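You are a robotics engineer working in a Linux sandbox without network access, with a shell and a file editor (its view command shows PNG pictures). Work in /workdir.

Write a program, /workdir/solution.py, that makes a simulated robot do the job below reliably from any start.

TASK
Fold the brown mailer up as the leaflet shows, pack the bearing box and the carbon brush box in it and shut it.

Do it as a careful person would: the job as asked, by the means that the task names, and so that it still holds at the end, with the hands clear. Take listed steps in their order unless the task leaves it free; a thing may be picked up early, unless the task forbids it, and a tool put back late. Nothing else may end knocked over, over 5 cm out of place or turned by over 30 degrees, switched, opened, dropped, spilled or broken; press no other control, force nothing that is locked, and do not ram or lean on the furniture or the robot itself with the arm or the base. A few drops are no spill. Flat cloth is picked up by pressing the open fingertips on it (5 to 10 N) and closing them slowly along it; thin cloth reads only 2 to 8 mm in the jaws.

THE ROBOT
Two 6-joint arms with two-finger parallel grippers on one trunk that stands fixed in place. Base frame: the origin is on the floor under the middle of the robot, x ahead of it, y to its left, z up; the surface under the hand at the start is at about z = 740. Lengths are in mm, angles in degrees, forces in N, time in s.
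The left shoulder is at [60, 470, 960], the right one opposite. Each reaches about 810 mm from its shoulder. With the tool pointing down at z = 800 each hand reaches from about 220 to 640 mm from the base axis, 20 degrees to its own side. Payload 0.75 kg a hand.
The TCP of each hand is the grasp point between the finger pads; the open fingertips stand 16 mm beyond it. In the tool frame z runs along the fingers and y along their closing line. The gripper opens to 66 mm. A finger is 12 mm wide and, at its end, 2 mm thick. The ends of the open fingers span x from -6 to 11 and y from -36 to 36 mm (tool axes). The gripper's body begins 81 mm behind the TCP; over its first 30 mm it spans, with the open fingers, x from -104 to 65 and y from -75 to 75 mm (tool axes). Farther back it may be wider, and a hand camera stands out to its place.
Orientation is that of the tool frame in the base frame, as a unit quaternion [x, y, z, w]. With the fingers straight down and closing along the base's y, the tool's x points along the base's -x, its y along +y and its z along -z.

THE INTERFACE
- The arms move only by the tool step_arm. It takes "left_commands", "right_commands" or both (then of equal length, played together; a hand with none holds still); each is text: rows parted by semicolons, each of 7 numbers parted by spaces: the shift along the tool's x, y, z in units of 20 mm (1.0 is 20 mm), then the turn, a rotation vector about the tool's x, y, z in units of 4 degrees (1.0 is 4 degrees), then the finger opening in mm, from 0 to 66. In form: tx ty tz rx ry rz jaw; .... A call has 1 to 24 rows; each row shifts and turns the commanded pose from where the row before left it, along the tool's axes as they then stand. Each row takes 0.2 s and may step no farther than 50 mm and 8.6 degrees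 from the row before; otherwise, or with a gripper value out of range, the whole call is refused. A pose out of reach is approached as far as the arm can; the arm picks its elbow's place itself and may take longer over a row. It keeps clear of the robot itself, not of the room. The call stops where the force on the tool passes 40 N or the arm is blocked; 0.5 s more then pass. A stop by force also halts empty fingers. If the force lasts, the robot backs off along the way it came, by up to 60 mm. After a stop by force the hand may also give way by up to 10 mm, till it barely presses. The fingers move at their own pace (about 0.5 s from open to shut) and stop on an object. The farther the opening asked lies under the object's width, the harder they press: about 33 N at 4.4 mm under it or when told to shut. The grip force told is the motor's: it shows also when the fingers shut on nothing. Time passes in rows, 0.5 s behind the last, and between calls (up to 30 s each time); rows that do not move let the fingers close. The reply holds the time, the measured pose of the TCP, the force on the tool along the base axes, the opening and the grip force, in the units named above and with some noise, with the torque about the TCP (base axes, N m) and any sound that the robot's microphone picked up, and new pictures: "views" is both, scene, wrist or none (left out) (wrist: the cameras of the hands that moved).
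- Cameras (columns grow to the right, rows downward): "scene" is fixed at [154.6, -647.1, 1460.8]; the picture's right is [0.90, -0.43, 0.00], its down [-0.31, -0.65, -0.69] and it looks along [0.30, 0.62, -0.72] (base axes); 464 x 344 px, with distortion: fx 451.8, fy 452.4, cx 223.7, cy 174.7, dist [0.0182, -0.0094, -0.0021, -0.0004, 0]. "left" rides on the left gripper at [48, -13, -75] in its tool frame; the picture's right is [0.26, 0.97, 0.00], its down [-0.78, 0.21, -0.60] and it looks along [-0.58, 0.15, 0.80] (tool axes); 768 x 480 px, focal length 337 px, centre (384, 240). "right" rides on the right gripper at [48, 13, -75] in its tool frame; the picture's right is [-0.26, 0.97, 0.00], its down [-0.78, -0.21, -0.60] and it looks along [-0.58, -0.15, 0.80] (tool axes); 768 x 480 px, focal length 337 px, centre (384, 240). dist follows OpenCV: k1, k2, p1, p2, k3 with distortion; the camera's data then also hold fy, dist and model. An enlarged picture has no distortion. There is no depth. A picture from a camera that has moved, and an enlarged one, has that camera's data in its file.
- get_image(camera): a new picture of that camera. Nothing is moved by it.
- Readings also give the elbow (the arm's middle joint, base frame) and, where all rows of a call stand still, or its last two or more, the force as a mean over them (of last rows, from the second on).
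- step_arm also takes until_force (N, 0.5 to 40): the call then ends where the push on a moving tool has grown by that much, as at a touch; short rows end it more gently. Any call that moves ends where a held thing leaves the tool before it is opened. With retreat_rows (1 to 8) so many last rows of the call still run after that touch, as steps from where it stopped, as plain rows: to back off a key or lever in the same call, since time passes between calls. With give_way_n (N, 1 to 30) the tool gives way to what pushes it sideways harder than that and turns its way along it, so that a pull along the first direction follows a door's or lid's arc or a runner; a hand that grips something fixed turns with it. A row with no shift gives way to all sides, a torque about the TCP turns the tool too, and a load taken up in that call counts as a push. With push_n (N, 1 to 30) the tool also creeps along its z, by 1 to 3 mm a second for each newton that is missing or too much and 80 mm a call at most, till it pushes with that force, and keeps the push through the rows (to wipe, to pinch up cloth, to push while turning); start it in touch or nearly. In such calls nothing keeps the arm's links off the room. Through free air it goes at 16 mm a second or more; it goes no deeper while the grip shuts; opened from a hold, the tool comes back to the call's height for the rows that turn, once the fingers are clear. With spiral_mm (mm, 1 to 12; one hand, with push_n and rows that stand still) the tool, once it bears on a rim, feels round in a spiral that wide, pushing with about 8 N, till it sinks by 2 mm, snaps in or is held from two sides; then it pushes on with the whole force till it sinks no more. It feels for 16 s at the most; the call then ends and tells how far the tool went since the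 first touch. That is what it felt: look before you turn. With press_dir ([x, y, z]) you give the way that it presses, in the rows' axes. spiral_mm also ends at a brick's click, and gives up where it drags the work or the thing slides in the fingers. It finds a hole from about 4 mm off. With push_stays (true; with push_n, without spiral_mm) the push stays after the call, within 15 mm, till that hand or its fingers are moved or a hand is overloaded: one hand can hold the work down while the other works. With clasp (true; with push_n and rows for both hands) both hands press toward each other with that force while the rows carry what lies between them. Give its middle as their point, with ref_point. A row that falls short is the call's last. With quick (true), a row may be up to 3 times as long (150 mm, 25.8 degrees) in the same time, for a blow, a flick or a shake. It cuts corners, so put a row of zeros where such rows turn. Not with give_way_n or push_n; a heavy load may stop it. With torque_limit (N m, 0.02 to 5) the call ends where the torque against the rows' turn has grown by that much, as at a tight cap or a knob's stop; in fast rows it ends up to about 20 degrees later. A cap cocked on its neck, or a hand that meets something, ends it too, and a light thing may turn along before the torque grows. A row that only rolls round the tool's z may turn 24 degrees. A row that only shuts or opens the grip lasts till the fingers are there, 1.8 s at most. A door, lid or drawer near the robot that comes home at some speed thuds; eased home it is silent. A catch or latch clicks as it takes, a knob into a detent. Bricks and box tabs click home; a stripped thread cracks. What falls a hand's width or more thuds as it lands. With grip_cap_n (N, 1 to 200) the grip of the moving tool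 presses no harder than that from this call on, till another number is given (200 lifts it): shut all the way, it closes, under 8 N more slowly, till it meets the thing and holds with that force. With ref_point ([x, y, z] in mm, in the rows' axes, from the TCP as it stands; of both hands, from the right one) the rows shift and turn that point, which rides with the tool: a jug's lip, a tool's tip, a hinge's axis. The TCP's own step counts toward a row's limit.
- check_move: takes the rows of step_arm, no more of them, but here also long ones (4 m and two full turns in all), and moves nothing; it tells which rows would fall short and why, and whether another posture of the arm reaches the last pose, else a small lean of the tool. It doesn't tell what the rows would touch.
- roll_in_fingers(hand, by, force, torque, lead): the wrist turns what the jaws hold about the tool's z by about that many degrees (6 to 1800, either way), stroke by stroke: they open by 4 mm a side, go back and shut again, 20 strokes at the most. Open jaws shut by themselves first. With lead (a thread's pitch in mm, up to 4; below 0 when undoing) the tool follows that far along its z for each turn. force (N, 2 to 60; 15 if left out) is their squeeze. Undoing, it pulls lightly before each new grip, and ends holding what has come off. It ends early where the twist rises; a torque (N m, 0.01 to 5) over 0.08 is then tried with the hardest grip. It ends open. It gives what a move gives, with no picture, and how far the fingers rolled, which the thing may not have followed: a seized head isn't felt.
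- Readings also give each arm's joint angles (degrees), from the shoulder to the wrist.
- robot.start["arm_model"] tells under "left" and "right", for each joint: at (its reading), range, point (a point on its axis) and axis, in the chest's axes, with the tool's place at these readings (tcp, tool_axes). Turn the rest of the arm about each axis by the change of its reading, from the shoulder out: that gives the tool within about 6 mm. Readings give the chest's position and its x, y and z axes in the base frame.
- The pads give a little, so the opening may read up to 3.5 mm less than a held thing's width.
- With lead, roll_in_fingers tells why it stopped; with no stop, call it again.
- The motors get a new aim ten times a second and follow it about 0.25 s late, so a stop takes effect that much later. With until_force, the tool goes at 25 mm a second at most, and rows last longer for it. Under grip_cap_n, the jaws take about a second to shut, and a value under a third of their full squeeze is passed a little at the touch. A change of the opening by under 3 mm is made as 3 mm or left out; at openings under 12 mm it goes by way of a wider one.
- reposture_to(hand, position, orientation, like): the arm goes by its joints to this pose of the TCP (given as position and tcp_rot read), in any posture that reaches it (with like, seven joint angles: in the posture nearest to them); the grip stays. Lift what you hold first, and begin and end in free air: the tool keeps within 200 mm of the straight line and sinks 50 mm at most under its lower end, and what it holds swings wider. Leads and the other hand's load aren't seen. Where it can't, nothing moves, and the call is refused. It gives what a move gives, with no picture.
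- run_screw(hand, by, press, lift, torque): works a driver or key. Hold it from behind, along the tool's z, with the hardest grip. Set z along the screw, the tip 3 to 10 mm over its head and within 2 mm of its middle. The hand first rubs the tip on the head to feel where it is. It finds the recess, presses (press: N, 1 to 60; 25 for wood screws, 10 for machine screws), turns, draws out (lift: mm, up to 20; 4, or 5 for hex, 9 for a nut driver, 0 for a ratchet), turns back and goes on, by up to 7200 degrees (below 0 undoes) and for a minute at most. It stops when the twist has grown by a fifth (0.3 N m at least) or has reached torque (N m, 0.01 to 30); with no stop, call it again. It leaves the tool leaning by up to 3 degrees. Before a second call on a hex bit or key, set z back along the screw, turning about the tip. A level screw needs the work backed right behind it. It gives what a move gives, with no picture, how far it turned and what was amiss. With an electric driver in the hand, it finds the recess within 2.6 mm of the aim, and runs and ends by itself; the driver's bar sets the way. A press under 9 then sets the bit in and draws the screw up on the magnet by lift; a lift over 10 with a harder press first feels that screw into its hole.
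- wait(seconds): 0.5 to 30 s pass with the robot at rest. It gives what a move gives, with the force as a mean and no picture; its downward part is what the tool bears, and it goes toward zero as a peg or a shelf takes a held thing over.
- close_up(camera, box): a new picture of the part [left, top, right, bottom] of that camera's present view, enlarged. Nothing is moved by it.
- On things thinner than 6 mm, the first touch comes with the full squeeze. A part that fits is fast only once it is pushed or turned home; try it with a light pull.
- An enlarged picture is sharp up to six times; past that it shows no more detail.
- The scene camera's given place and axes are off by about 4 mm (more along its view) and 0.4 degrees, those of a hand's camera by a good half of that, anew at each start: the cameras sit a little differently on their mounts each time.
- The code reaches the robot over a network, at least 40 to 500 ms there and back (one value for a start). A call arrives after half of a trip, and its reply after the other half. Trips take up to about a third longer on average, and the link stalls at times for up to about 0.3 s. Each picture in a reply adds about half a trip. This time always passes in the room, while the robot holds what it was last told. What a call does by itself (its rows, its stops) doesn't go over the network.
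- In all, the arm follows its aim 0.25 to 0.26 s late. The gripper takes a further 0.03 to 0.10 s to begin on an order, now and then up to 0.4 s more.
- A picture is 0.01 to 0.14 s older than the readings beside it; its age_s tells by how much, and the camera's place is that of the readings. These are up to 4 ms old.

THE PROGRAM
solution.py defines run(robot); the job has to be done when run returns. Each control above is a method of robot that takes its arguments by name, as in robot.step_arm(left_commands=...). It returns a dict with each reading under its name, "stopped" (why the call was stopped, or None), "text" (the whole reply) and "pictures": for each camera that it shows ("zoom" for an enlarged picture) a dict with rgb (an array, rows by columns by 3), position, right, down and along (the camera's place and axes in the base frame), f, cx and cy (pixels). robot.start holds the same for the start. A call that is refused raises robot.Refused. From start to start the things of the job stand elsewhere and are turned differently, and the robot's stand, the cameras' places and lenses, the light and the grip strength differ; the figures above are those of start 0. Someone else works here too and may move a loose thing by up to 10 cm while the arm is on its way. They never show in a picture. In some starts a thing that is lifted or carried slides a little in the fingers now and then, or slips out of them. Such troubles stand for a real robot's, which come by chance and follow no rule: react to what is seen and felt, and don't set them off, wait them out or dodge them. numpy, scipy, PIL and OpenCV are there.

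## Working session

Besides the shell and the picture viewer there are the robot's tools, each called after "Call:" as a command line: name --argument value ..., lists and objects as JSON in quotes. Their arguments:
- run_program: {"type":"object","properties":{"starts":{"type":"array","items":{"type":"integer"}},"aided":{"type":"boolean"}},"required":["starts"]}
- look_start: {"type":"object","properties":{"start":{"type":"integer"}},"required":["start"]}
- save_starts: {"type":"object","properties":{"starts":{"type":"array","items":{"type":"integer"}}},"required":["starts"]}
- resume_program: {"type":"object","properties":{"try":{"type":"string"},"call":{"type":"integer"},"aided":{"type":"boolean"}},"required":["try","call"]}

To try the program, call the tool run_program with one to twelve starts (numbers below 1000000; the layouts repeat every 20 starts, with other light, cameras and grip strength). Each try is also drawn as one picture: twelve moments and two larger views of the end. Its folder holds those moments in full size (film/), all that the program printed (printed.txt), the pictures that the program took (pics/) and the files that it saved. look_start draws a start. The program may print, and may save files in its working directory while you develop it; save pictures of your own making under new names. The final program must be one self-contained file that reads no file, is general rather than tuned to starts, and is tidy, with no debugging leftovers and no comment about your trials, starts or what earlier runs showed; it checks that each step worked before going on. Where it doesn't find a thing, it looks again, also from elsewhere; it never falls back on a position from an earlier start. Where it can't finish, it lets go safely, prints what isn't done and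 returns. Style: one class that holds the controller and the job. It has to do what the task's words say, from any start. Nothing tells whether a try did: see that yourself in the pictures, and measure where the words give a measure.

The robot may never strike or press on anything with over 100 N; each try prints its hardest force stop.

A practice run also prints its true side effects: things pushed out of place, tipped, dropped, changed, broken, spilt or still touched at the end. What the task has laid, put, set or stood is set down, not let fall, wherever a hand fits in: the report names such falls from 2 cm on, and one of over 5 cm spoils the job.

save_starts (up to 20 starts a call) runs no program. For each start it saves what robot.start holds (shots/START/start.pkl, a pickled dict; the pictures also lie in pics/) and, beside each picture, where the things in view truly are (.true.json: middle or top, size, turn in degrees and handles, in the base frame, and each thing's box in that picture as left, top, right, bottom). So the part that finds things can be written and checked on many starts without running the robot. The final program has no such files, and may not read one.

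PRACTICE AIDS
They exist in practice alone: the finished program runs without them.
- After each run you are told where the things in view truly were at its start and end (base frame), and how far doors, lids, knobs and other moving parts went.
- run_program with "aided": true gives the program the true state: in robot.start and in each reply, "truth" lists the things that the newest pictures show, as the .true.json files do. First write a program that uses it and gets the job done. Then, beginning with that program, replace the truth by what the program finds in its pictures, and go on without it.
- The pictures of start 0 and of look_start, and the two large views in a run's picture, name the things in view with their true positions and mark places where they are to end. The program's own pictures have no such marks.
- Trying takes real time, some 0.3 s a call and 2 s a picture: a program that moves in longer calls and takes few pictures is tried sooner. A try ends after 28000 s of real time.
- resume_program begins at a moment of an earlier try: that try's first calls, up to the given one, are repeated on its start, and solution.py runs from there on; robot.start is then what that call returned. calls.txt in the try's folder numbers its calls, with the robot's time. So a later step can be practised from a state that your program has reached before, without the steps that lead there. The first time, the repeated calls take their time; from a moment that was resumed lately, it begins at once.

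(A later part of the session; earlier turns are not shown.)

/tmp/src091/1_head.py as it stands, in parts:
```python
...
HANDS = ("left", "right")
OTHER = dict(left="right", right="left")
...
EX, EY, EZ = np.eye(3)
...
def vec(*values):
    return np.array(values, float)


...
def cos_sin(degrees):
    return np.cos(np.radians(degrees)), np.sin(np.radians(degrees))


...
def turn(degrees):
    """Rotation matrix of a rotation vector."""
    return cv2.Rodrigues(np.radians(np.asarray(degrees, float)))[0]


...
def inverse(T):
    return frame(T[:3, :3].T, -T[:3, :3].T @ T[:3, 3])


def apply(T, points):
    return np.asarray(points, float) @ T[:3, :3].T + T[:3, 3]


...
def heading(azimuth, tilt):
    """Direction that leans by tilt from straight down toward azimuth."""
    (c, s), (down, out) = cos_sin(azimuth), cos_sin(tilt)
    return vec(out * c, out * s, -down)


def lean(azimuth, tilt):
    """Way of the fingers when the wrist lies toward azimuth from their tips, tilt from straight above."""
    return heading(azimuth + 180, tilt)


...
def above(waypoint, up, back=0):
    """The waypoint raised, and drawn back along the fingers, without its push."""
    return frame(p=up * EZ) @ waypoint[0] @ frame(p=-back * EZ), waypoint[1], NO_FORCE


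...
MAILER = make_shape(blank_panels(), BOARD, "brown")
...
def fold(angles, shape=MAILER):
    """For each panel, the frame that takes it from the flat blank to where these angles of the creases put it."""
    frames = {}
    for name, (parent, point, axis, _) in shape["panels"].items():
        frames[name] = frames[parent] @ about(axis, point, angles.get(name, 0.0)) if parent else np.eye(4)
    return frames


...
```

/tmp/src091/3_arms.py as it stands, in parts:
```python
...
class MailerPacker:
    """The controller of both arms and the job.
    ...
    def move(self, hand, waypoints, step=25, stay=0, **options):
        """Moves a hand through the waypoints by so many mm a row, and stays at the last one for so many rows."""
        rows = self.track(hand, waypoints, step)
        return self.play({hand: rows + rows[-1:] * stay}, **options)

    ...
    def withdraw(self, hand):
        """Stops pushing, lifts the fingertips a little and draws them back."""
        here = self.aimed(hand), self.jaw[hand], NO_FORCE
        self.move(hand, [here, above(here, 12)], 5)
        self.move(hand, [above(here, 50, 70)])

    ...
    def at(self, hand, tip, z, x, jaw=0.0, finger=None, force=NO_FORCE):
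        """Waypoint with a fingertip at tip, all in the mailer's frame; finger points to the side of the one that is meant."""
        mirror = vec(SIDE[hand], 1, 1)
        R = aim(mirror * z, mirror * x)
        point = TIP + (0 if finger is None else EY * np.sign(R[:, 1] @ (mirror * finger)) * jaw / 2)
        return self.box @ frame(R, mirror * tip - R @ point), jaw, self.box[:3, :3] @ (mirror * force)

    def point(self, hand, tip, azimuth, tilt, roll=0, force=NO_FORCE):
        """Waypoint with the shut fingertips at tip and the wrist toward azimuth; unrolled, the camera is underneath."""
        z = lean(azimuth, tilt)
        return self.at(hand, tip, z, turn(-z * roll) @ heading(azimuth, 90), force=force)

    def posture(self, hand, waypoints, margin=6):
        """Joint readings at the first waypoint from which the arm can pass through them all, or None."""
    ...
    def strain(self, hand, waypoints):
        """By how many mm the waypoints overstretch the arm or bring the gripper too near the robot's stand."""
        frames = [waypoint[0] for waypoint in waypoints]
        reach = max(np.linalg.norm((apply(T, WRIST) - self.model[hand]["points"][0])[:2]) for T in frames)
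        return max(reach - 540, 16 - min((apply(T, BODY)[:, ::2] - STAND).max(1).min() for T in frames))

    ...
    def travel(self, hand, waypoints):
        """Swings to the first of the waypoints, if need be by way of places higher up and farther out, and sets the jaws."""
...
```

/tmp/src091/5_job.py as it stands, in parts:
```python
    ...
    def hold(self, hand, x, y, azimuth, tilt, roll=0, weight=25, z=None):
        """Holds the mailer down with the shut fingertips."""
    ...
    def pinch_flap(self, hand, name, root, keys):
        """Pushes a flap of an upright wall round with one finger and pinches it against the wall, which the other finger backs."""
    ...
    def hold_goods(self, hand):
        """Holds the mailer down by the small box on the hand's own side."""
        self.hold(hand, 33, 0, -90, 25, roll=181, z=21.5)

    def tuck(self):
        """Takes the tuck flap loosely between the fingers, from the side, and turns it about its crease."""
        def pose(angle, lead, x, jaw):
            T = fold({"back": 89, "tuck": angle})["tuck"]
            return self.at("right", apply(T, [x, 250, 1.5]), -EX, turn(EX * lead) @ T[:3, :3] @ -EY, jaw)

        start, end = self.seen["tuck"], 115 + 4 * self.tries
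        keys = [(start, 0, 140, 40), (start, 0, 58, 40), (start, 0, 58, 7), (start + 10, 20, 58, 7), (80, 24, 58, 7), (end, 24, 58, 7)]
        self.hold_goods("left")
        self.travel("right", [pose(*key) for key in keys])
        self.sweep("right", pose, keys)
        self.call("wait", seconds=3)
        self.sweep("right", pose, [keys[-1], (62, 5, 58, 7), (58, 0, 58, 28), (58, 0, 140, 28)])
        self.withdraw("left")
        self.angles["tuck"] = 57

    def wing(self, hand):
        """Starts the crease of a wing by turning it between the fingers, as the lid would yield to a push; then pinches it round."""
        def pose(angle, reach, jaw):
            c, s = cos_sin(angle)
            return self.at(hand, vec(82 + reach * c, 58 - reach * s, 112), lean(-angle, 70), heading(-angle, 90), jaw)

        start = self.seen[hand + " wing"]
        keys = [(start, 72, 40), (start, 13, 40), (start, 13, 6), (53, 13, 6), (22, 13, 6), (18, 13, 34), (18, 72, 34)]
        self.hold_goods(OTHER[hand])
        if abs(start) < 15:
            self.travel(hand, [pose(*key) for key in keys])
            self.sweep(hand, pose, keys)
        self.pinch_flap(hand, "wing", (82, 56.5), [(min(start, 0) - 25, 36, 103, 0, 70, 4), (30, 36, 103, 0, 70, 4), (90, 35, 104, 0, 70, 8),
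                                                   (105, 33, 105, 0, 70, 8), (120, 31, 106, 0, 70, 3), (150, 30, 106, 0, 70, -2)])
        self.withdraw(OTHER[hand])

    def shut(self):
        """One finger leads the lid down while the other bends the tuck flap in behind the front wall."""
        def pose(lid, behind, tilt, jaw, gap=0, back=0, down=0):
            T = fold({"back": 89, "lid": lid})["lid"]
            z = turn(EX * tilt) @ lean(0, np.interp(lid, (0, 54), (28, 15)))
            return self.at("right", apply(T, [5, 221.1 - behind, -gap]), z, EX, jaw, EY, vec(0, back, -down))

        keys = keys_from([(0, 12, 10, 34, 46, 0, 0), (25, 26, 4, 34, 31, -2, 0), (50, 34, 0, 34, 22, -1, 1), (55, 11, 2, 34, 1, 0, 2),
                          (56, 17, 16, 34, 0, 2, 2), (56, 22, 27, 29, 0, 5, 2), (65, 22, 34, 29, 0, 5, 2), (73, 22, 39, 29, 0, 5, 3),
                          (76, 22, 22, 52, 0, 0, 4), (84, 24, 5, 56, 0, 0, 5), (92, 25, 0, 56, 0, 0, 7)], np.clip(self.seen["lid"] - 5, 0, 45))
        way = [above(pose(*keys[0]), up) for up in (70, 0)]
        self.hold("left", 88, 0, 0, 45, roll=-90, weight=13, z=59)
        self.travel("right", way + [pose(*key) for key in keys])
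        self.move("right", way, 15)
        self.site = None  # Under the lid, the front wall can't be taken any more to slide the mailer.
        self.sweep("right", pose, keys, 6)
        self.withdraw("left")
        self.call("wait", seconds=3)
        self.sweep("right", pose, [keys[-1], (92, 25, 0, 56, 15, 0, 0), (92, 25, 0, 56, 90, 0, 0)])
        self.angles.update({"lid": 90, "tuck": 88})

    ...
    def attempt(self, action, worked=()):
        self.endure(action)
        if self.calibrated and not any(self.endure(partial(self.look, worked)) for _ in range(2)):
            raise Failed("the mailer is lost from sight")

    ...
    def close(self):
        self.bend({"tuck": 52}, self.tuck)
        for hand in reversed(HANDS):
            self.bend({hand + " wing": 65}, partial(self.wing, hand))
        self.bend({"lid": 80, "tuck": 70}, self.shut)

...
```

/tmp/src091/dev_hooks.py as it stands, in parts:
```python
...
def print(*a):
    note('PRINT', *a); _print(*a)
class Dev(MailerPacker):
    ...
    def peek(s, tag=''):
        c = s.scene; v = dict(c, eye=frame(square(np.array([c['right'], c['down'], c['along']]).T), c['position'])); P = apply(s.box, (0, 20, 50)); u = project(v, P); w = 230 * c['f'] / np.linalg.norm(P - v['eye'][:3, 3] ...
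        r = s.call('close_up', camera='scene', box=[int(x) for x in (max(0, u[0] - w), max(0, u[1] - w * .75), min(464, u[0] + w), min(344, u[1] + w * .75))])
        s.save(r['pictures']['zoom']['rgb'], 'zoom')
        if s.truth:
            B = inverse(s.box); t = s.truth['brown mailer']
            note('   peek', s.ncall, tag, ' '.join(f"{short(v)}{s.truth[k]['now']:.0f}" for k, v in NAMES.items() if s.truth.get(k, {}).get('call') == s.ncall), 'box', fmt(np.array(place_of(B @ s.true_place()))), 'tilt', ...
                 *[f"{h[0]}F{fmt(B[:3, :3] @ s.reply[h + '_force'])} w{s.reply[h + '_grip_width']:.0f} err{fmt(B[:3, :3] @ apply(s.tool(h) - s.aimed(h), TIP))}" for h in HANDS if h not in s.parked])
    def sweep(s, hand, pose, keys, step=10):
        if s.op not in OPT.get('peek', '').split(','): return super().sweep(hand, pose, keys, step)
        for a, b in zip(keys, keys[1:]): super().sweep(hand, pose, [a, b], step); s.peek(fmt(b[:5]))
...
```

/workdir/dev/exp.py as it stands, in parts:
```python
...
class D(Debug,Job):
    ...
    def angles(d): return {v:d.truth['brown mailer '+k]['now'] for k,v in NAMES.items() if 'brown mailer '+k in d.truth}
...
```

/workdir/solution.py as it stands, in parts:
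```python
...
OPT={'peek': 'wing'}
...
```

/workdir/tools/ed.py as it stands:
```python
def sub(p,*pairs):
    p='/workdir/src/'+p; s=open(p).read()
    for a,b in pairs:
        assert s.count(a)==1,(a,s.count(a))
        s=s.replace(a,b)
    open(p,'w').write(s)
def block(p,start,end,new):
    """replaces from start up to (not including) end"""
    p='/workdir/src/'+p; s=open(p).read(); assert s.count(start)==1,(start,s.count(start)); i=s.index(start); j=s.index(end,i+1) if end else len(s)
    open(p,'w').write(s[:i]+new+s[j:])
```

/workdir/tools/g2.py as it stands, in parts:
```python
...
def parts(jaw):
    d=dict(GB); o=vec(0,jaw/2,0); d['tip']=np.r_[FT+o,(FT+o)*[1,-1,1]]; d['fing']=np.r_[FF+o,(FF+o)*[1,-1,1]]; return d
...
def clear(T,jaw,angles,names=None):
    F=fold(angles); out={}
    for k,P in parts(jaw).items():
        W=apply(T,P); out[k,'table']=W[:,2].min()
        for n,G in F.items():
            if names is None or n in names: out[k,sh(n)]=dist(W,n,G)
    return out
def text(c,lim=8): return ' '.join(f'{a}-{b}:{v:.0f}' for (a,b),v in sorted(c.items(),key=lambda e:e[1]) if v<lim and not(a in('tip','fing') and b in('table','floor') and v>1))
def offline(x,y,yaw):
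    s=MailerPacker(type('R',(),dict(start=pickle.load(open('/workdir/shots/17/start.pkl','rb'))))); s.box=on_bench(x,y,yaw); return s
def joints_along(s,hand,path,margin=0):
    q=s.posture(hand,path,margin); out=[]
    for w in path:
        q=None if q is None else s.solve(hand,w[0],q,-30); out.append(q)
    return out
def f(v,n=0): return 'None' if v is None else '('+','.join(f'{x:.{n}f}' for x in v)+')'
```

View /workdir/view/m.png

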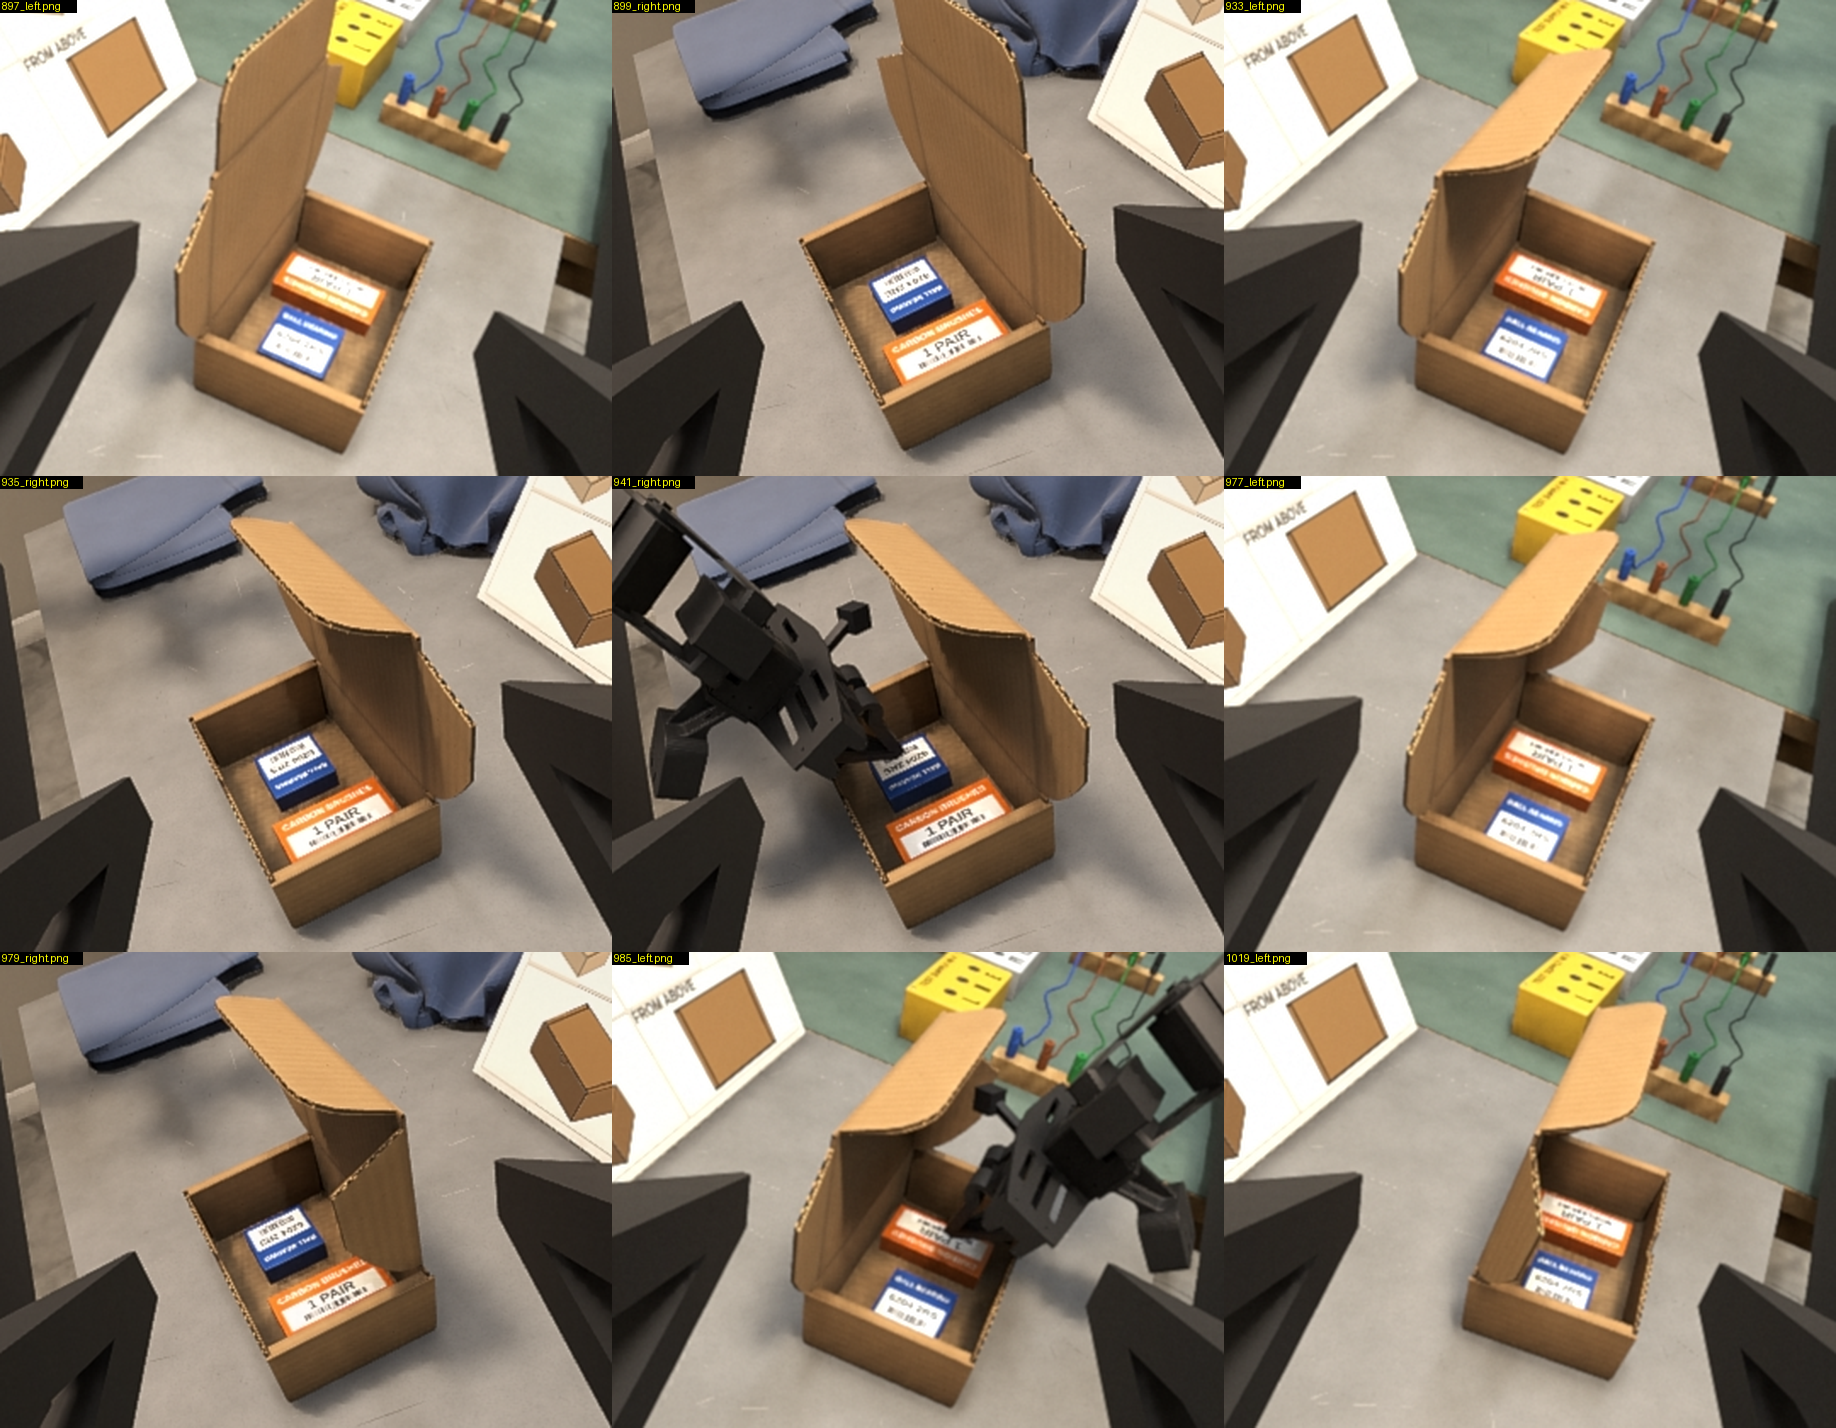

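```bash
cd /workdir && cat > /tmp/wg2.py <<'E'
exec(open('/workdir/tools/g2.py').read())
from scipy.spatial import cKDTree
A=dict.fromkeys(MAILER['panels'],0.); A.update({n:89 for n in A if n not in('lid','tuck','floor')}); A['tuck']=66
def allp(T,jaw): return apply(T,np.concatenate(list(parts(jaw).values())))
for site in ((385,0,-88),(385,-10,-88),(370,0,-92)):
  s=offline(*site)
  for hand in HANDS:
    def pose(angle, reach, jaw):
        c, sn = cos_sin(angle)
        return s.at(hand, vec(82 + reach * c, 58 - reach * sn, 112), lean(-angle, 70), heading(-angle, 90), jaw)
    keys=[(0,72,40),(30,72,40),(30,13,6),(53,13,6),(75,13,6),(95,13,6),(105,13,6),(45,13,34),(45,72,34)]
    H=s.point(OTHER[hand],vec(88,0,59),0,48,-90); K=cKDTree(allp(H[0],0))
    path=[pose(*k) for k in keys]; qs=joints_along(s,hand,path)
    print(site,hand,'holder',f(s.posture(OTHER[hand],[H])), text(clear(inverse(s.box)@H[0],0,A),20),'|',text(clear(inverse(s.box)@H[0],0,dict(A,**{'left wing':0,'right wing':0})),20))
    if site[1]==0 and site[0]==385 or 1:
      for k,w,q in zip(keys,path,qs):
        if k[0]<75 and k[1]==13: continue
        c=clear(inverse(s.box)@w[0],w[1],dict(A,**{hand+' wing':k[0]})); c={a:v for a,v in c.items() if not(a[1]==hand[0]+'w')}
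        print('  ',k,f(q),round(s.strain(hand,[w])),'apart',round(K.query(allp(w[0],w[1]))[0].min()),text(c,14))
E
python3 /tmp/wg2.py
```

```text
(385, 0, -88) left holder (33,34,107,79,40,-34) tip-rt:-1 tip-ri:0 tip-ro:1 tip-rbe:14 tip-rfe:15 tip-rw:17 fing-rw:17 | tip-rt:-1 tip-ri:0 tip-ro:1 tip-rbe:14 tip-rfe:15
   (0, 72, 40) (17,34,111,-86,-63,37) -147 apart 248 
   (30, 72, 40) (33,24,136,-30,-51,11) -81 apart 226 
   (75, 13, 6) (63,33,114,67,-52,-33) -98 apart 136 tip-lid:11
   (95, 13, 6) (68,40,96,93,-65,-47) -91 apart 102 tip-lid:10
   (105, 13, 6) (69,45,86,103,-74,-52) -57 apart 83 tip-lid:9
   (45, 72, 34) (48,23,138,6,-51,-2) -54 apart 213 
(385, 0, -88) right holder (35,32,111,85,37,-36) tip-lt:-1 tip-li:0 tip-lo:1 tip-lbe:14 tip-lfe:15 tip-lw:17 fing-lw:17 | tip-lt:-1 tip-li:0 tip-lo:1 tip-lbe:14 tip-lfe:15
   (0, 72, 40) (17,36,105,-92,-66,41) -124 apart 248 
   (30, 72, 40) (30,25,132,-40,-51,15) -95 apart 226 
   (75, 13, 6) (61,32,115,60,-49,-30) -102 apart 136 tip-lid:11
   (95, 13, 6) (67,39,99,89,-62,-45) -98 apart 102 tip-lid:10
   (105, 13, 6) (68,44,88,99,-70,-51) -65 apart 83 tip-lid:9
   (45, 72, 34) (44,23,137,-4,-50,1) -66 apart 213 
(385, -10, -88) left holder (32,33,109,79,41,-35) tip-rt:-1 tip-ri:0 tip-ro:1 tip-rbe:14 tip-rfe:15 tip-rw:17 fing-rw:17 | tip-rt:-1 tip-ri:0 tip-ro:1 tip-rbe:14 tip-rfe:15
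   (0, 72, 40) (18,34,111,-86,-62,38) -144 apart 248 
   (30, 72, 40) (35,24,134,-28,-50,11) -81 apart 226 
   (75, 13, 6) (64,34,111,68,-52,-35) -98 apart 136 tip-lid:11
   (95, 13, 6) (68,42,94,94,-66,-48) -82 apart 102 tip-lid:10
   (105, 13, 6) (69,47,83,103,-74,-53) -48 apart 83 tip-lid:9
   (45, 72, 34) (49,23,137,8,-50,-3) -54 apart 213 
(385, -10, -88) right holder (36,33,109,85,36,-35) tip-lt:-1 tip-li:0 tip-lo:1 tip-lbe:14 tip-lfe:15 tip-lw:17 fing-lw:17 | tip-lt:-1 tip-li:0 tip-lo:1 tip-lbe:14 tip-lfe:15
   (0, 72, 40) (15,36,106,-93,-66,41) -127 apart 248 
   (30, 72, 40) (28,25,133,-41,-52,15) -95 apart 226 
   (75, 13, 6) (60,31,117,58,-49,-29) -102 apart 136 tip-lid:11
   (95, 13, 6) (66,38,101,88,-62,-44) -103 apart 102 tip-lid:10
   (105, 13, 6) (68,43,91,99,-70,-49) -74 apart 83 tip-lid:9
   (45, 72, 34) (42,23,138,-6,-51,2) -66 apart 213 
(370, 0, -92) left holder (36,31,114,88,36,-39) tip-rt:-1 tip-ri:0 tip-ro:1 tip-rbe:14 tip-rfe:15 tip-rw:17 fing-rw:17 | tip-rt:-1 tip-ri:0 tip-ro:1 tip-rbe:14 tip-rfe:15
   (0, 72, 40) (17,35,109,-90,-65,39) -138 apart 248 
   (30, 72, 40) (32,24,135,-37,-52,13) -80 apart 226 
   (75, 13, 6) (63,32,116,61,-50,-30) -87 apart 136 tip-lid:11
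   (95, 13, 6) (69,39,100,90,-63,-44) -89 apart 102 tip-lid:10
   (105, 13, 6) (70,43,90,100,-71,-50) -71 apart 83 tip-lid:9
   (45, 72, 34) (46,22,139,-1,-51,0) -51 apart 213 
(370, 0, -92) right holder (34,32,110,82,39,-36) tip-lt:-1 tip-li:0 tip-lo:1 tip-lbe:14 tip-lfe:15 tip-lw:17 fing-lw:17 | tip-lt:-1 tip-li:0 tip-lo:1 tip-lbe:14 tip-lfe:15
   (0, 72, 40) (18,32,115,-85,-63,35) -149 apart 248 
   (30, 72, 40) (35,23,138,-28,-53,9) -66 apart 226 
   (75, 13, 6) (65,32,115,68,-53,-32) -84 apart 136 tip-lid:11
   (95, 13, 6) (70,40,98,94,-66,-46) -88 apart 102 tip-lid:10
   (105, 13, 6) (70,45,87,104,-75,-50) -63 apart 83 tip-lid:9
   (45, 72, 34) (50,22,140,9,-52,-3) -39 apart 213 
```

```bash
cd /workdir && cat > /tmp/e1.py <<'E'
exec(open('/workdir/tools/ed.py').read())
block('5_job.py','    def wing(self, hand):','    def shut(self):','''    def twist_wing(self, hand, end):
        """Takes a wing loosely between the fingers and turns it about its crease, which puts no push on the lid."""
        def pose(angle, reach, jaw, lid):
            c, s = cos_sin(angle)
            return self.at(hand, vec(82 + reach * c, 58 - lid - reach * s, 112), lean(-angle, 70), heading(-angle, 90), jaw)

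        start, lid, rest = self.seen[hand + " wing"], self.seen["lid"], 0.62 * (end - 21)
        keys = [(start, 72, 40, lid), (start, 13, 40, lid), (start, 13, 6, lid), (end, 13, 6, 0), (rest + 2, 13, 6, 0),
                (rest - 2, 13, 34, 0), (rest - 2, 72, 34, 0)]
        self.travel(hand, [pose(*key) for key in keys])
        self.sweep(hand, pose, keys)
        self.angles.update({hand + " wing": rest, "lid": 0})

    def wing(self, hand):
        """Starts the crease of a wing and pinches it round; if the lid has yielded to that, first twists the wing farther."""
        if self.tries % 2:
            self.hold_ridge(OTHER[hand])
            self.twist_wing(hand, 96)
        else:
            self.hold_goods(OTHER[hand])
            if abs(self.seen[hand + " wing"]) < 15:
                self.twist_wing(hand, 53)
            self.pinch_flap(hand, "wing", (82, 56.5), [(min(self.seen[hand + " wing"], 0) - 25, 36, 101, 0, 70, 4), (30, 36, 100, 0, 70, 4),
                                                       (90, 35, 102, 0, 70, 8), (105, 33, 105, 0, 70, 8), (120, 31, 106, 0, 70, 3),
                                                       (150, 30, 106, 0, 70, -2)])
        self.withdraw(OTHER[hand])

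''')
sub('5_job.py',('''    def tuck(self):''','''    def hold_ridge(self, hand):
        """Holds the mailer down by the top of the side wall on the hand's own side."""
        self.hold(hand, 88, 0, 0, 47, roll=-90, weight=14, z=59)

    def tuck(self):'''),
('''        self.hold("left", 88, 0, 0, 45, roll=-90, weight=13, z=59)''','''        self.hold_ridge("left")'''),
('''lean(0, np.interp(lid, (0, 54), (28, 15)))''','''lean(0, np.interp(lid, (0, 54), (33, 24)))'''),
('''[5, 221.1 - behind, -gap]''','''[-30, 221.1 - behind, -gap]'''),
('''partial(self.wing, hand))''','''partial(self.wing, hand), 7)'''),
('''self.bend({"lid": 80, "tuck": 70}, self.shut)''','''self.bend({"lid": 80, "tuck": 70}, self.shut, 6)'''))
E
python3 /tmp/e1.py; cat >> src/dev_hooks.py <<'E'
def spoil_lid(s):
    def pose(lid, behind, tilt, jaw, gap=0):
        T = fold({"back": 89, "lid": lid})["lid"]
        return s.at("right", apply(T, [-10, 221.1 - behind, -gap]), turn(EX * tilt) @ lean(0, 28), EX, jaw, EY)
    keys = [(0, 12, 10, 34, 46), (25, 26, 4, 34, 31), (OPT_PEAK, 30, 2, 34, 26)]
    way = [above(pose(*keys[0]), up) for up in (70, 0)]
    s.hold_ridge("left"); s.travel("right", way + [pose(*k) for k in keys]); s.move("right", way, 15)
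    s.sweep("right", pose, keys, 6); s.peek('spoilt'); s.sweep("right", pose, keys[::-1], 10); s.move("right", way[:1]); s.withdraw("left"); s.peek('released')
START = int(os.getcwd().split('start')[-1]) if 'start' in os.getcwd() else 0
OPT_PEAK = (0, 30, 0, 40)[START % 4]
if OPT.get('spoil') and OPT_PEAK:
    def bend(s, least, action, tries=4):
        if 'right wing' in least: s.tries = 0; s.attempt(partial(spoil_lid, s))
        MailerPacker.bend(s, least, action, tries)
    Dev.bend = bend
E
cat tools/build.py | head -30; python3 tools/build.py && timeout 550 python3 tools/dry2.py 3 2>&1 | tail -12
```

```text
"""build.py [dev [resume state pkl] [first stage] [last stage]] -> solution.py"""
import sys,glob
s=''.join(open(f).read() for f in sorted(glob.glob('/workdir/src/[0-9]_*.py')))
if len(sys.argv)>1 and sys.argv[1]=='dev':
    s+='\n\nOPT=%r\n'%dict(a.split('=',1) for a in sys.argv[2:])+open('/workdir/src/dev_hooks.py').read()
open('/workdir/solution.py','w').write(s); compile(s,'solution.py','exec'); print(len(s.split('\n')),'lines')
1487 lines
 side_wall ['left outer'] 87s {'swing': 21, 'q5': 31, 'strain': -32, 'apart': 2} [385. -10. -88.]  
 lock_side [] 27s {'swing': 23, 'q5': 54, 'strain': -42, 'apart': 239} [385. -10. -88.]  
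 side_wall ['right outer'] 91s {'swing': 32, 'q5': 30, 'strain': -46, 'apart': 2} [385. -10. -88.]  
 lock_side [] 20s {'swing': 35, 'q5': 57, 'strain': -54, 'apart': 242} [385. -10. -88.]  
 <lambda> [] 43s {'swing': 46, 'q5': 47, 'strain': 0, 'apart': 180} [385. -10. -88.]   bear->[387.  17. -88.]
 <lambda> [] 36s {'swing': 29, 'q5': 43, 'strain': -29, 'apart': 189} [385. -10. -88.]   carb->[391. -44. -88.]
 tuck ['tuck'] 70s {'swing': 41, 'q5': 48, 'strain': -11, 'apart': 42} [385. -10. -88.]  
 wing ['right wing'] 84s {'swing': 21, 'q5': 41, 'strain': -11, 'apart': 17} [385. -10. -88.]  
 wing ['left wing'] 84s {'swing': 26, 'q5': 42, 'strain': -13, 'apart': 17} [385. -10. -88.]  
 shut ['lid'] 65s {'swing': 24, 'q5': 20, 'strain': 7, 'apart': 17} [385. -10. -88.]  
The mailer is folded, packed and shut.
 sim 1448s calls 701 pics 109 cpu 14
```

```bash
cd /workdir && python3 tools/build.py dev peek=wing spoil=1
```

```text
1606 lines
```

Call:
run_program --starts '[85,86,87,88,89,90,91,92,93,94,95,96]' --aided true

```text
start 85: the program ran to its end; ended at 2132 s after 1422 calls; force stops 0; side effects: none; picture: runs/092_start85/film.png
truly, at the start (base frame, mm): brown mailer middle [391.0, -26.0, 741.0], turned -36.0 degrees; bearing box middle [456.0, 246.0, 749.0], turned 41.0 degrees; brown mailer inside top [394.0, -23.0, 743.0], turned -36.0 degrees; carbon brush box middle [425.0, -269.0, 748.0], turned 4.0 degrees; brown mailer right front ear middle [436.0, -161.0, 741.0], turned to -0.0 degrees (shut 90.0, open 0.0); brown mailer front wall middle [343.0, -94.0, 741.0], turned to 0.0 degrees (shut 90.0, open 0.0); brown mailer right outer wall middle [490.0, -97.0, 741.0], turned to -0.0 degrees (shut 90.0, open 0.0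); brown mailer right wall top middle [515.0, -115.0, 741.0], turned to 0.0 degrees (shut 90.0, open 0.0); brown mailer right inner wall middle [539.0, -133.0, 741.0], turned to 0.0 degrees (shut 90.0, open 0.0); brown mailer left front ear middle [250.0, -27.0, 741.0], turned to -0.0 degrees (shut 90.0, open 0.0); brown mailer right back ear middle [533.0, -26.0, 741.0], turned to 0.0 degrees (shut 90.0, open 0.0); brown mailer left wall top middle [268.0, 62.0, 741.0], turned to 0.0 degrees (shut 90.0, open 0.0); brown mailer left outer wall middle [293.0, 44.0, 741.0], turned to -0.0 degrees (shut 90.0, open 0.0); brown mailer left inner wall middle [244.0, 80.0, 741.0], turned to 0.0 degrees (shut 90.0, open 0.0); brown mailer back wall middle [441.0, 42.0, 741.0], turned to -0.0 degrees (shut 90.0, open 0.0); brown plug middle [386.0, -468.0, 770.0], turned -90.0 degrees
truly, at the end (base frame, mm): brown mailer middle [292.0, -318.0, 741.0], turned -173.0 degrees; bearing box middle [284.0, -299.0, 752.0], turned 4.0 degrees; brown mailer inside top [292.0, -322.0, 743.0], turned -173.0 degrees; carbon brush box middle [229.0, -313.0, 751.0], turned 97.0 degrees; brown mailer tuck flap middle [295.0, -344.0, 915.0], turned to 62.2 degrees (shut 90.0, open 0.0); brown mailer lid middle [298.0, -371.0, 851.0], turned to 5.8 degrees (shut 90.0, open 0.0); brown mailer left lid wing middle [397.0, -352.0, 852.0], turned to 23.1 degrees (shut 90.0, open 0.0); brown mailer right lid wing middle [214.0, -360.0, 851.0], turned to 89.2 degrees (shut 90.0, open 0.0); brown mailer left wall top middle [381.0, -308.0, 797.0], turned to 89.9 degrees (shut 90.0, open 0.0); brown mailer left inner wall middle [377.0, -308.0, 770.0], turned to 89.3 degrees (shut 90.0, open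 0.0); brown mailer left outer wall middle [385.0, -308.0, 769.0], turned to 89.5 degrees (shut 90.0, open 0.0); brown mailer right wall top middle [202.0, -329.0, 797.0], turned to 88.1 degrees (shut 90.0, open 0.0); brown mailer back wall middle [298.0, -375.0, 769.0], turned to 88.9 degrees (shut 90.0, open 0.0); brown mailer front wall middle [285.0, -262.0, 769.0], turned to 89.5 degrees (shut 90.0, open 0.0); brown mailer right inner wall middle [206.0, -328.0, 770.0], turned to 91.1 degrees (shut 90.0, open 0.0); brown mailer right outer wall middle [199.0, -329.0, 769.0], turned to 89.5 degrees (shut 90.0, open 0.0)
truly, parts that move: brown mailer right front ear turns from 90 (shut) to 0 (open) degrees: -0 at the start, -34.6 to 159.8 on the way, 89.5 at the end; brown mailer front wall turns from 90 (shut) to 0 (open) degrees: 0 at the start, 0 to 148.4 on the way, 89.5 at the end; brown mailer right outer wall turns from 90 (shut) to 0 (open) degrees: -0 at the start, -4.2 to 90.6 on the way, 89.5 at the end; brown mailer right wall top turns from 90 (shut) to 0 (open) degrees: 0 at the start, 0 to 98.2 on the way, 88.1 at the end; brown mailer right inner wall turns from 90 (shut) to 0 (open) degrees: 0 at the start, 0 to 110.6 on the way, 91.1 at the end; brown mailer left front ear turns from 90 (shut) to 0 (open) degrees: -0 at the start, -34.6 to 159.5 on the way, 89.5 at the end; brown mailer right back ear turns from 90 (shut) to 0 (open) degrees: 0 at the start, -32.3 to 157.2 on the way, 89.5 at the end; brown mailer left wall top turns from 90 (shut) to 0 (open) degrees: 0 at the start, 0 to 98.1 on the way, 89.9 at the end
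Trouble: the right hand can't reach its work
Trouble: the left hand can't reach its work
Trouble: the left hand can't reach its work
Trouble: no hand can reach the work
Trouble: no hand can reach the work
Trouble: no hand can reach the work
Trouble: no hand can reach the work
Trouble: no hand can reach the work
Trouble: the left hand can't reach its work
Trouble: no hand can reach the work
Trouble: no hand can reach the work
Trouble: no hand can reach the work
Trouble: no hand can reach the work
Trouble: no hand can reach the work
Trouble: the left hand can't reach its work
Trouble: no hand can reach the work
Trouble: no hand can reach the work
Trouble: no hand can reach the work
Trouble: no hand can reach the work
Trouble: no hand can reach the work
Trouble: the left hand can't reach its work
Trouble: no hand can reach the work
Trouble: no hand can reach the work
Trouble: no hand can reach the work
Trouble: no hand can reach the work
Trouble: no hand can reach the work
Trouble: the left hand can't reach its work
Trouble: no hand can reach the work
Trouble: no hand can reach the work
Trouble: no hand can reach the work
Trouble: no hand can reach the work
Trouble: no hand can reach the work
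Trouble: the left hand can't reach its work
Trouble: no hand can reach the work
Trouble: no hand can reach the work
Trouble: no hand can reach the work
Trouble: no hand can reach the work
Trouble: no hand can reach the work
Trouble: the left hand can't reach its work
Stopped, as bending the lid and the tuck didn't work. Not done: shutting the lid.

start 86: the program ran to its end; ended at 1475 s after 1027 calls; force stops 0; side effects: none; picture: runs/092_start86/film.png
truly, at the start (base frame, mm): brown mailer middle [355.0, -75.0, 741.0], turned 0.0 degrees; bearing box middle [468.0, 196.0, 749.0], turned 5.0 degrees; brown mailer inside top [355.0, -71.0, 743.0], turned 0.0 degrees; carbon brush box middle [343.0, -415.0, 748.0], turned 30.0 degrees; brown mailer back wall middle [355.0, 9.0, 741.0], turned to -0.0 degrees (shut 90.0, open 0.0); brown mailer lid middle [355.0, 91.0, 741.0], turned to -0.0 degrees (shut 90.0, open 0.0); brown mailer left back ear middle [240.0, 8.0, 741.0], turned to 0.0 degrees (shut 90.0, open 0.0); brown mailer right back ear middle [470.0, 8.0, 741.0], turned to 0.0 degrees (shut 90.0, open 0.0); brown mailer left lid wing middle [253.0, 93.0, 741.0], turned to 0.0 degrees (shut 90.0, open 0.0); brown mailer right lid wing middle [457.0, 93.0, 741.0], turned to 0.0 degrees (shut 90.0, open 0.0); brown mailer front wall middle [355.0, -159.0, 741.0], turned to 0.0 degrees (shut 90.0, open 0.0); brown mailer tuck flap middle [355.0, 170.0, 741.0], turned to -0.0 degrees (shut 90.0, open 0.0); brown mailer left outer wall middle [234.0, -75.0, 741.0], turned to -0.0 degrees (shut 90.0, open 0.0); brown mailer right outer wall middle [476.0, -75.0, 741.0], turned to -0.0 degrees (shut 90.0, open 0.0); brown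 mailer right front ear middle [470.0, -158.0, 741.0], turned to -0.0 degrees (shut 90.0, open 0.0); brown mailer left front ear middle [240.0, -158.0, 741.0], turned to -0.0 degrees (shut 90.0, open 0.0)
truly, at the end (base frame, mm): brown mailer middle [373.0, -11.0, 741.0], turned -87.0 degrees; bearing box middle [367.0, 23.0, 752.0], turned 2.0 degrees; carbon brush box middle [377.0, -48.0, 751.0], turned -177.0 degrees; brown mailer left wall top middle [369.0, 79.0, 797.0], turned to 79.9 degrees (shut 90.0, open 0.0); brown mailer right wall top middle [377.0, -101.0, 796.0], turned to 93.2 degrees (shut 90.0, open 0.0); brown mailer left outer wall middle [369.0, 82.0, 769.0], turned to 89.6 degrees (shut 90.0, open 0.0); brown mailer right outer wall middle [378.0, -105.0, 769.0], turned to 89.5 degrees (shut 90.0, open 0.0); brown mailer left lid wing middle [370.0, 71.0, 774.0], turned to 89.8 degrees (shut 90.0, open 0.0); brown mailer left inner wall middle [369.0, 75.0, 771.0], turned to 99.2 degrees (shut 90.0, open 0.0); brown mailer right lid wing middle [377.0, -94.0, 774.0], turned to 88.9 degrees (shut 90.0, open 0.0); brown mailer right inner wall middle [377.0, -98.0, 769.0], turned to 86.0 degrees (shut 90.0, open 0.0); brown mailer left back ear middle [400.0, 80.0, 767.0], turned to 89.5 degrees (shut 90.0, open 0.0); brown mailer lid middle [374.0, -11.0, 794.0], turned to 91.5 degrees (shut 90.0, open 0.0); folded work shorts middle [412.0, 437.0, 764.0], turned -89.0 degrees; brown mailer front wall middle [317.0, -14.0, 769.0], turned to 89.3 degrees (shut 90.0, open 0.0); brown mailer tuck flap middle [320.0, -14.0, 768.0], turned to 88.0 degrees (shut 90.0, open 0.0)
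truly, parts that move: brown mailer back wall turns from 90 (shut) to 0 (open) degrees: -0 at the start, -0 to 155.6 on the way, 90.9 at the end; brown mailer lid turns from 90 (shut) to 0 (open) degrees: -0 at the start, -3.5 to 91.5 on the way, 91.5 at the end; brown mailer left back ear turns from 90 (shut) to 0 (open) degrees: 0 at the start, -54.2 to 156.3 on the way, 89.5 at the end; brown mailer right back ear turns from 90 (shut) to 0 (open) degrees: 0 at the start, -54.2 to 157.5 on the way, 89.5 at the end; brown mailer left lid wing turns from 90 (shut) to 0 (open) degrees: 0 at the start, -1.3 to 155.1 on the way, 89.8 at the end; brown mailer right lid wing turns from 90 (shut) to 0 (open) degrees: 0 at the start, -16.4 to 153.1 on the way, 88.9 at the end; brown mailer front wall turns from 90 (shut) to 0 (open) degrees: 0 at the start, 0 to 149 on the way, 89.3 at the end; brown mailer tuck flap turns from 90 (shut) to 0 (open) degrees: -0 at the start, -0 to 120.8 on the way, 88 at the end
The mailer is folded, packed and shut.

start 87: the program ran to its end; ended at 1759 s after 1207 calls; force stops 0; side effects: none; picture: runs/092_start87/film.png
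truly, at the start (base frame, mm): brown mailer middle [359.0, -31.0, 741.0], turned -83.0 degrees; bearing box middle [389.0, 297.0, 749.0], turned -65.0 degrees; brown mailer inside top [363.0, -31.0, 743.0], turned -83.0 degrees; carbon brush box middle [466.0, -324.0, 748.0], turned -35.0 degrees; brown mailer right inner wall middle [381.0, -212.0, 741.0], turned to 0.0 degrees (shut 90.0, open 0.0); brown mailer left wall top middle [340.0, 120.0, 741.0], turned to 0.0 degrees (shut 90.0, open 0.0); brown mailer left inner wall middle [337.0, 150.0, 741.0], turned to 0.0 degrees (shut 90.0, open 0.0); brown mailer left outer wall middle [344.0, 89.0, 741.0], turned to -0.0 degrees (shut 90.0, open 0.0); blue plug middle [424.0, -418.0, 770.0], turned -90.0 degrees; brown plug middle [386.0, -418.0, 770.0], turned -90.0 degrees; brown mailer right wall top middle [377.0, -182.0, 741.0], turned to 0.0 degrees (shut 90.0, open 0.0); green plug middle [348.0, -418.0, 770.0], turned -90.0 degrees; brown mailer left front ear middle [263.0, 73.0, 741.0], turned to -0.0 degrees (shut 90.0, open 0.0); brown mailer right outer wall middle [373.0, -151.0, 741.0], turned to -0.0 degrees (shut 90.0, open 0.0); brown mailer left back ear middle [427.0, 93.0, 741.0], turned to 0.0 degrees (shut 90.0, open 0.0); black plug middle [310.0, -418.0, 770.0], turned -90.0 degrees
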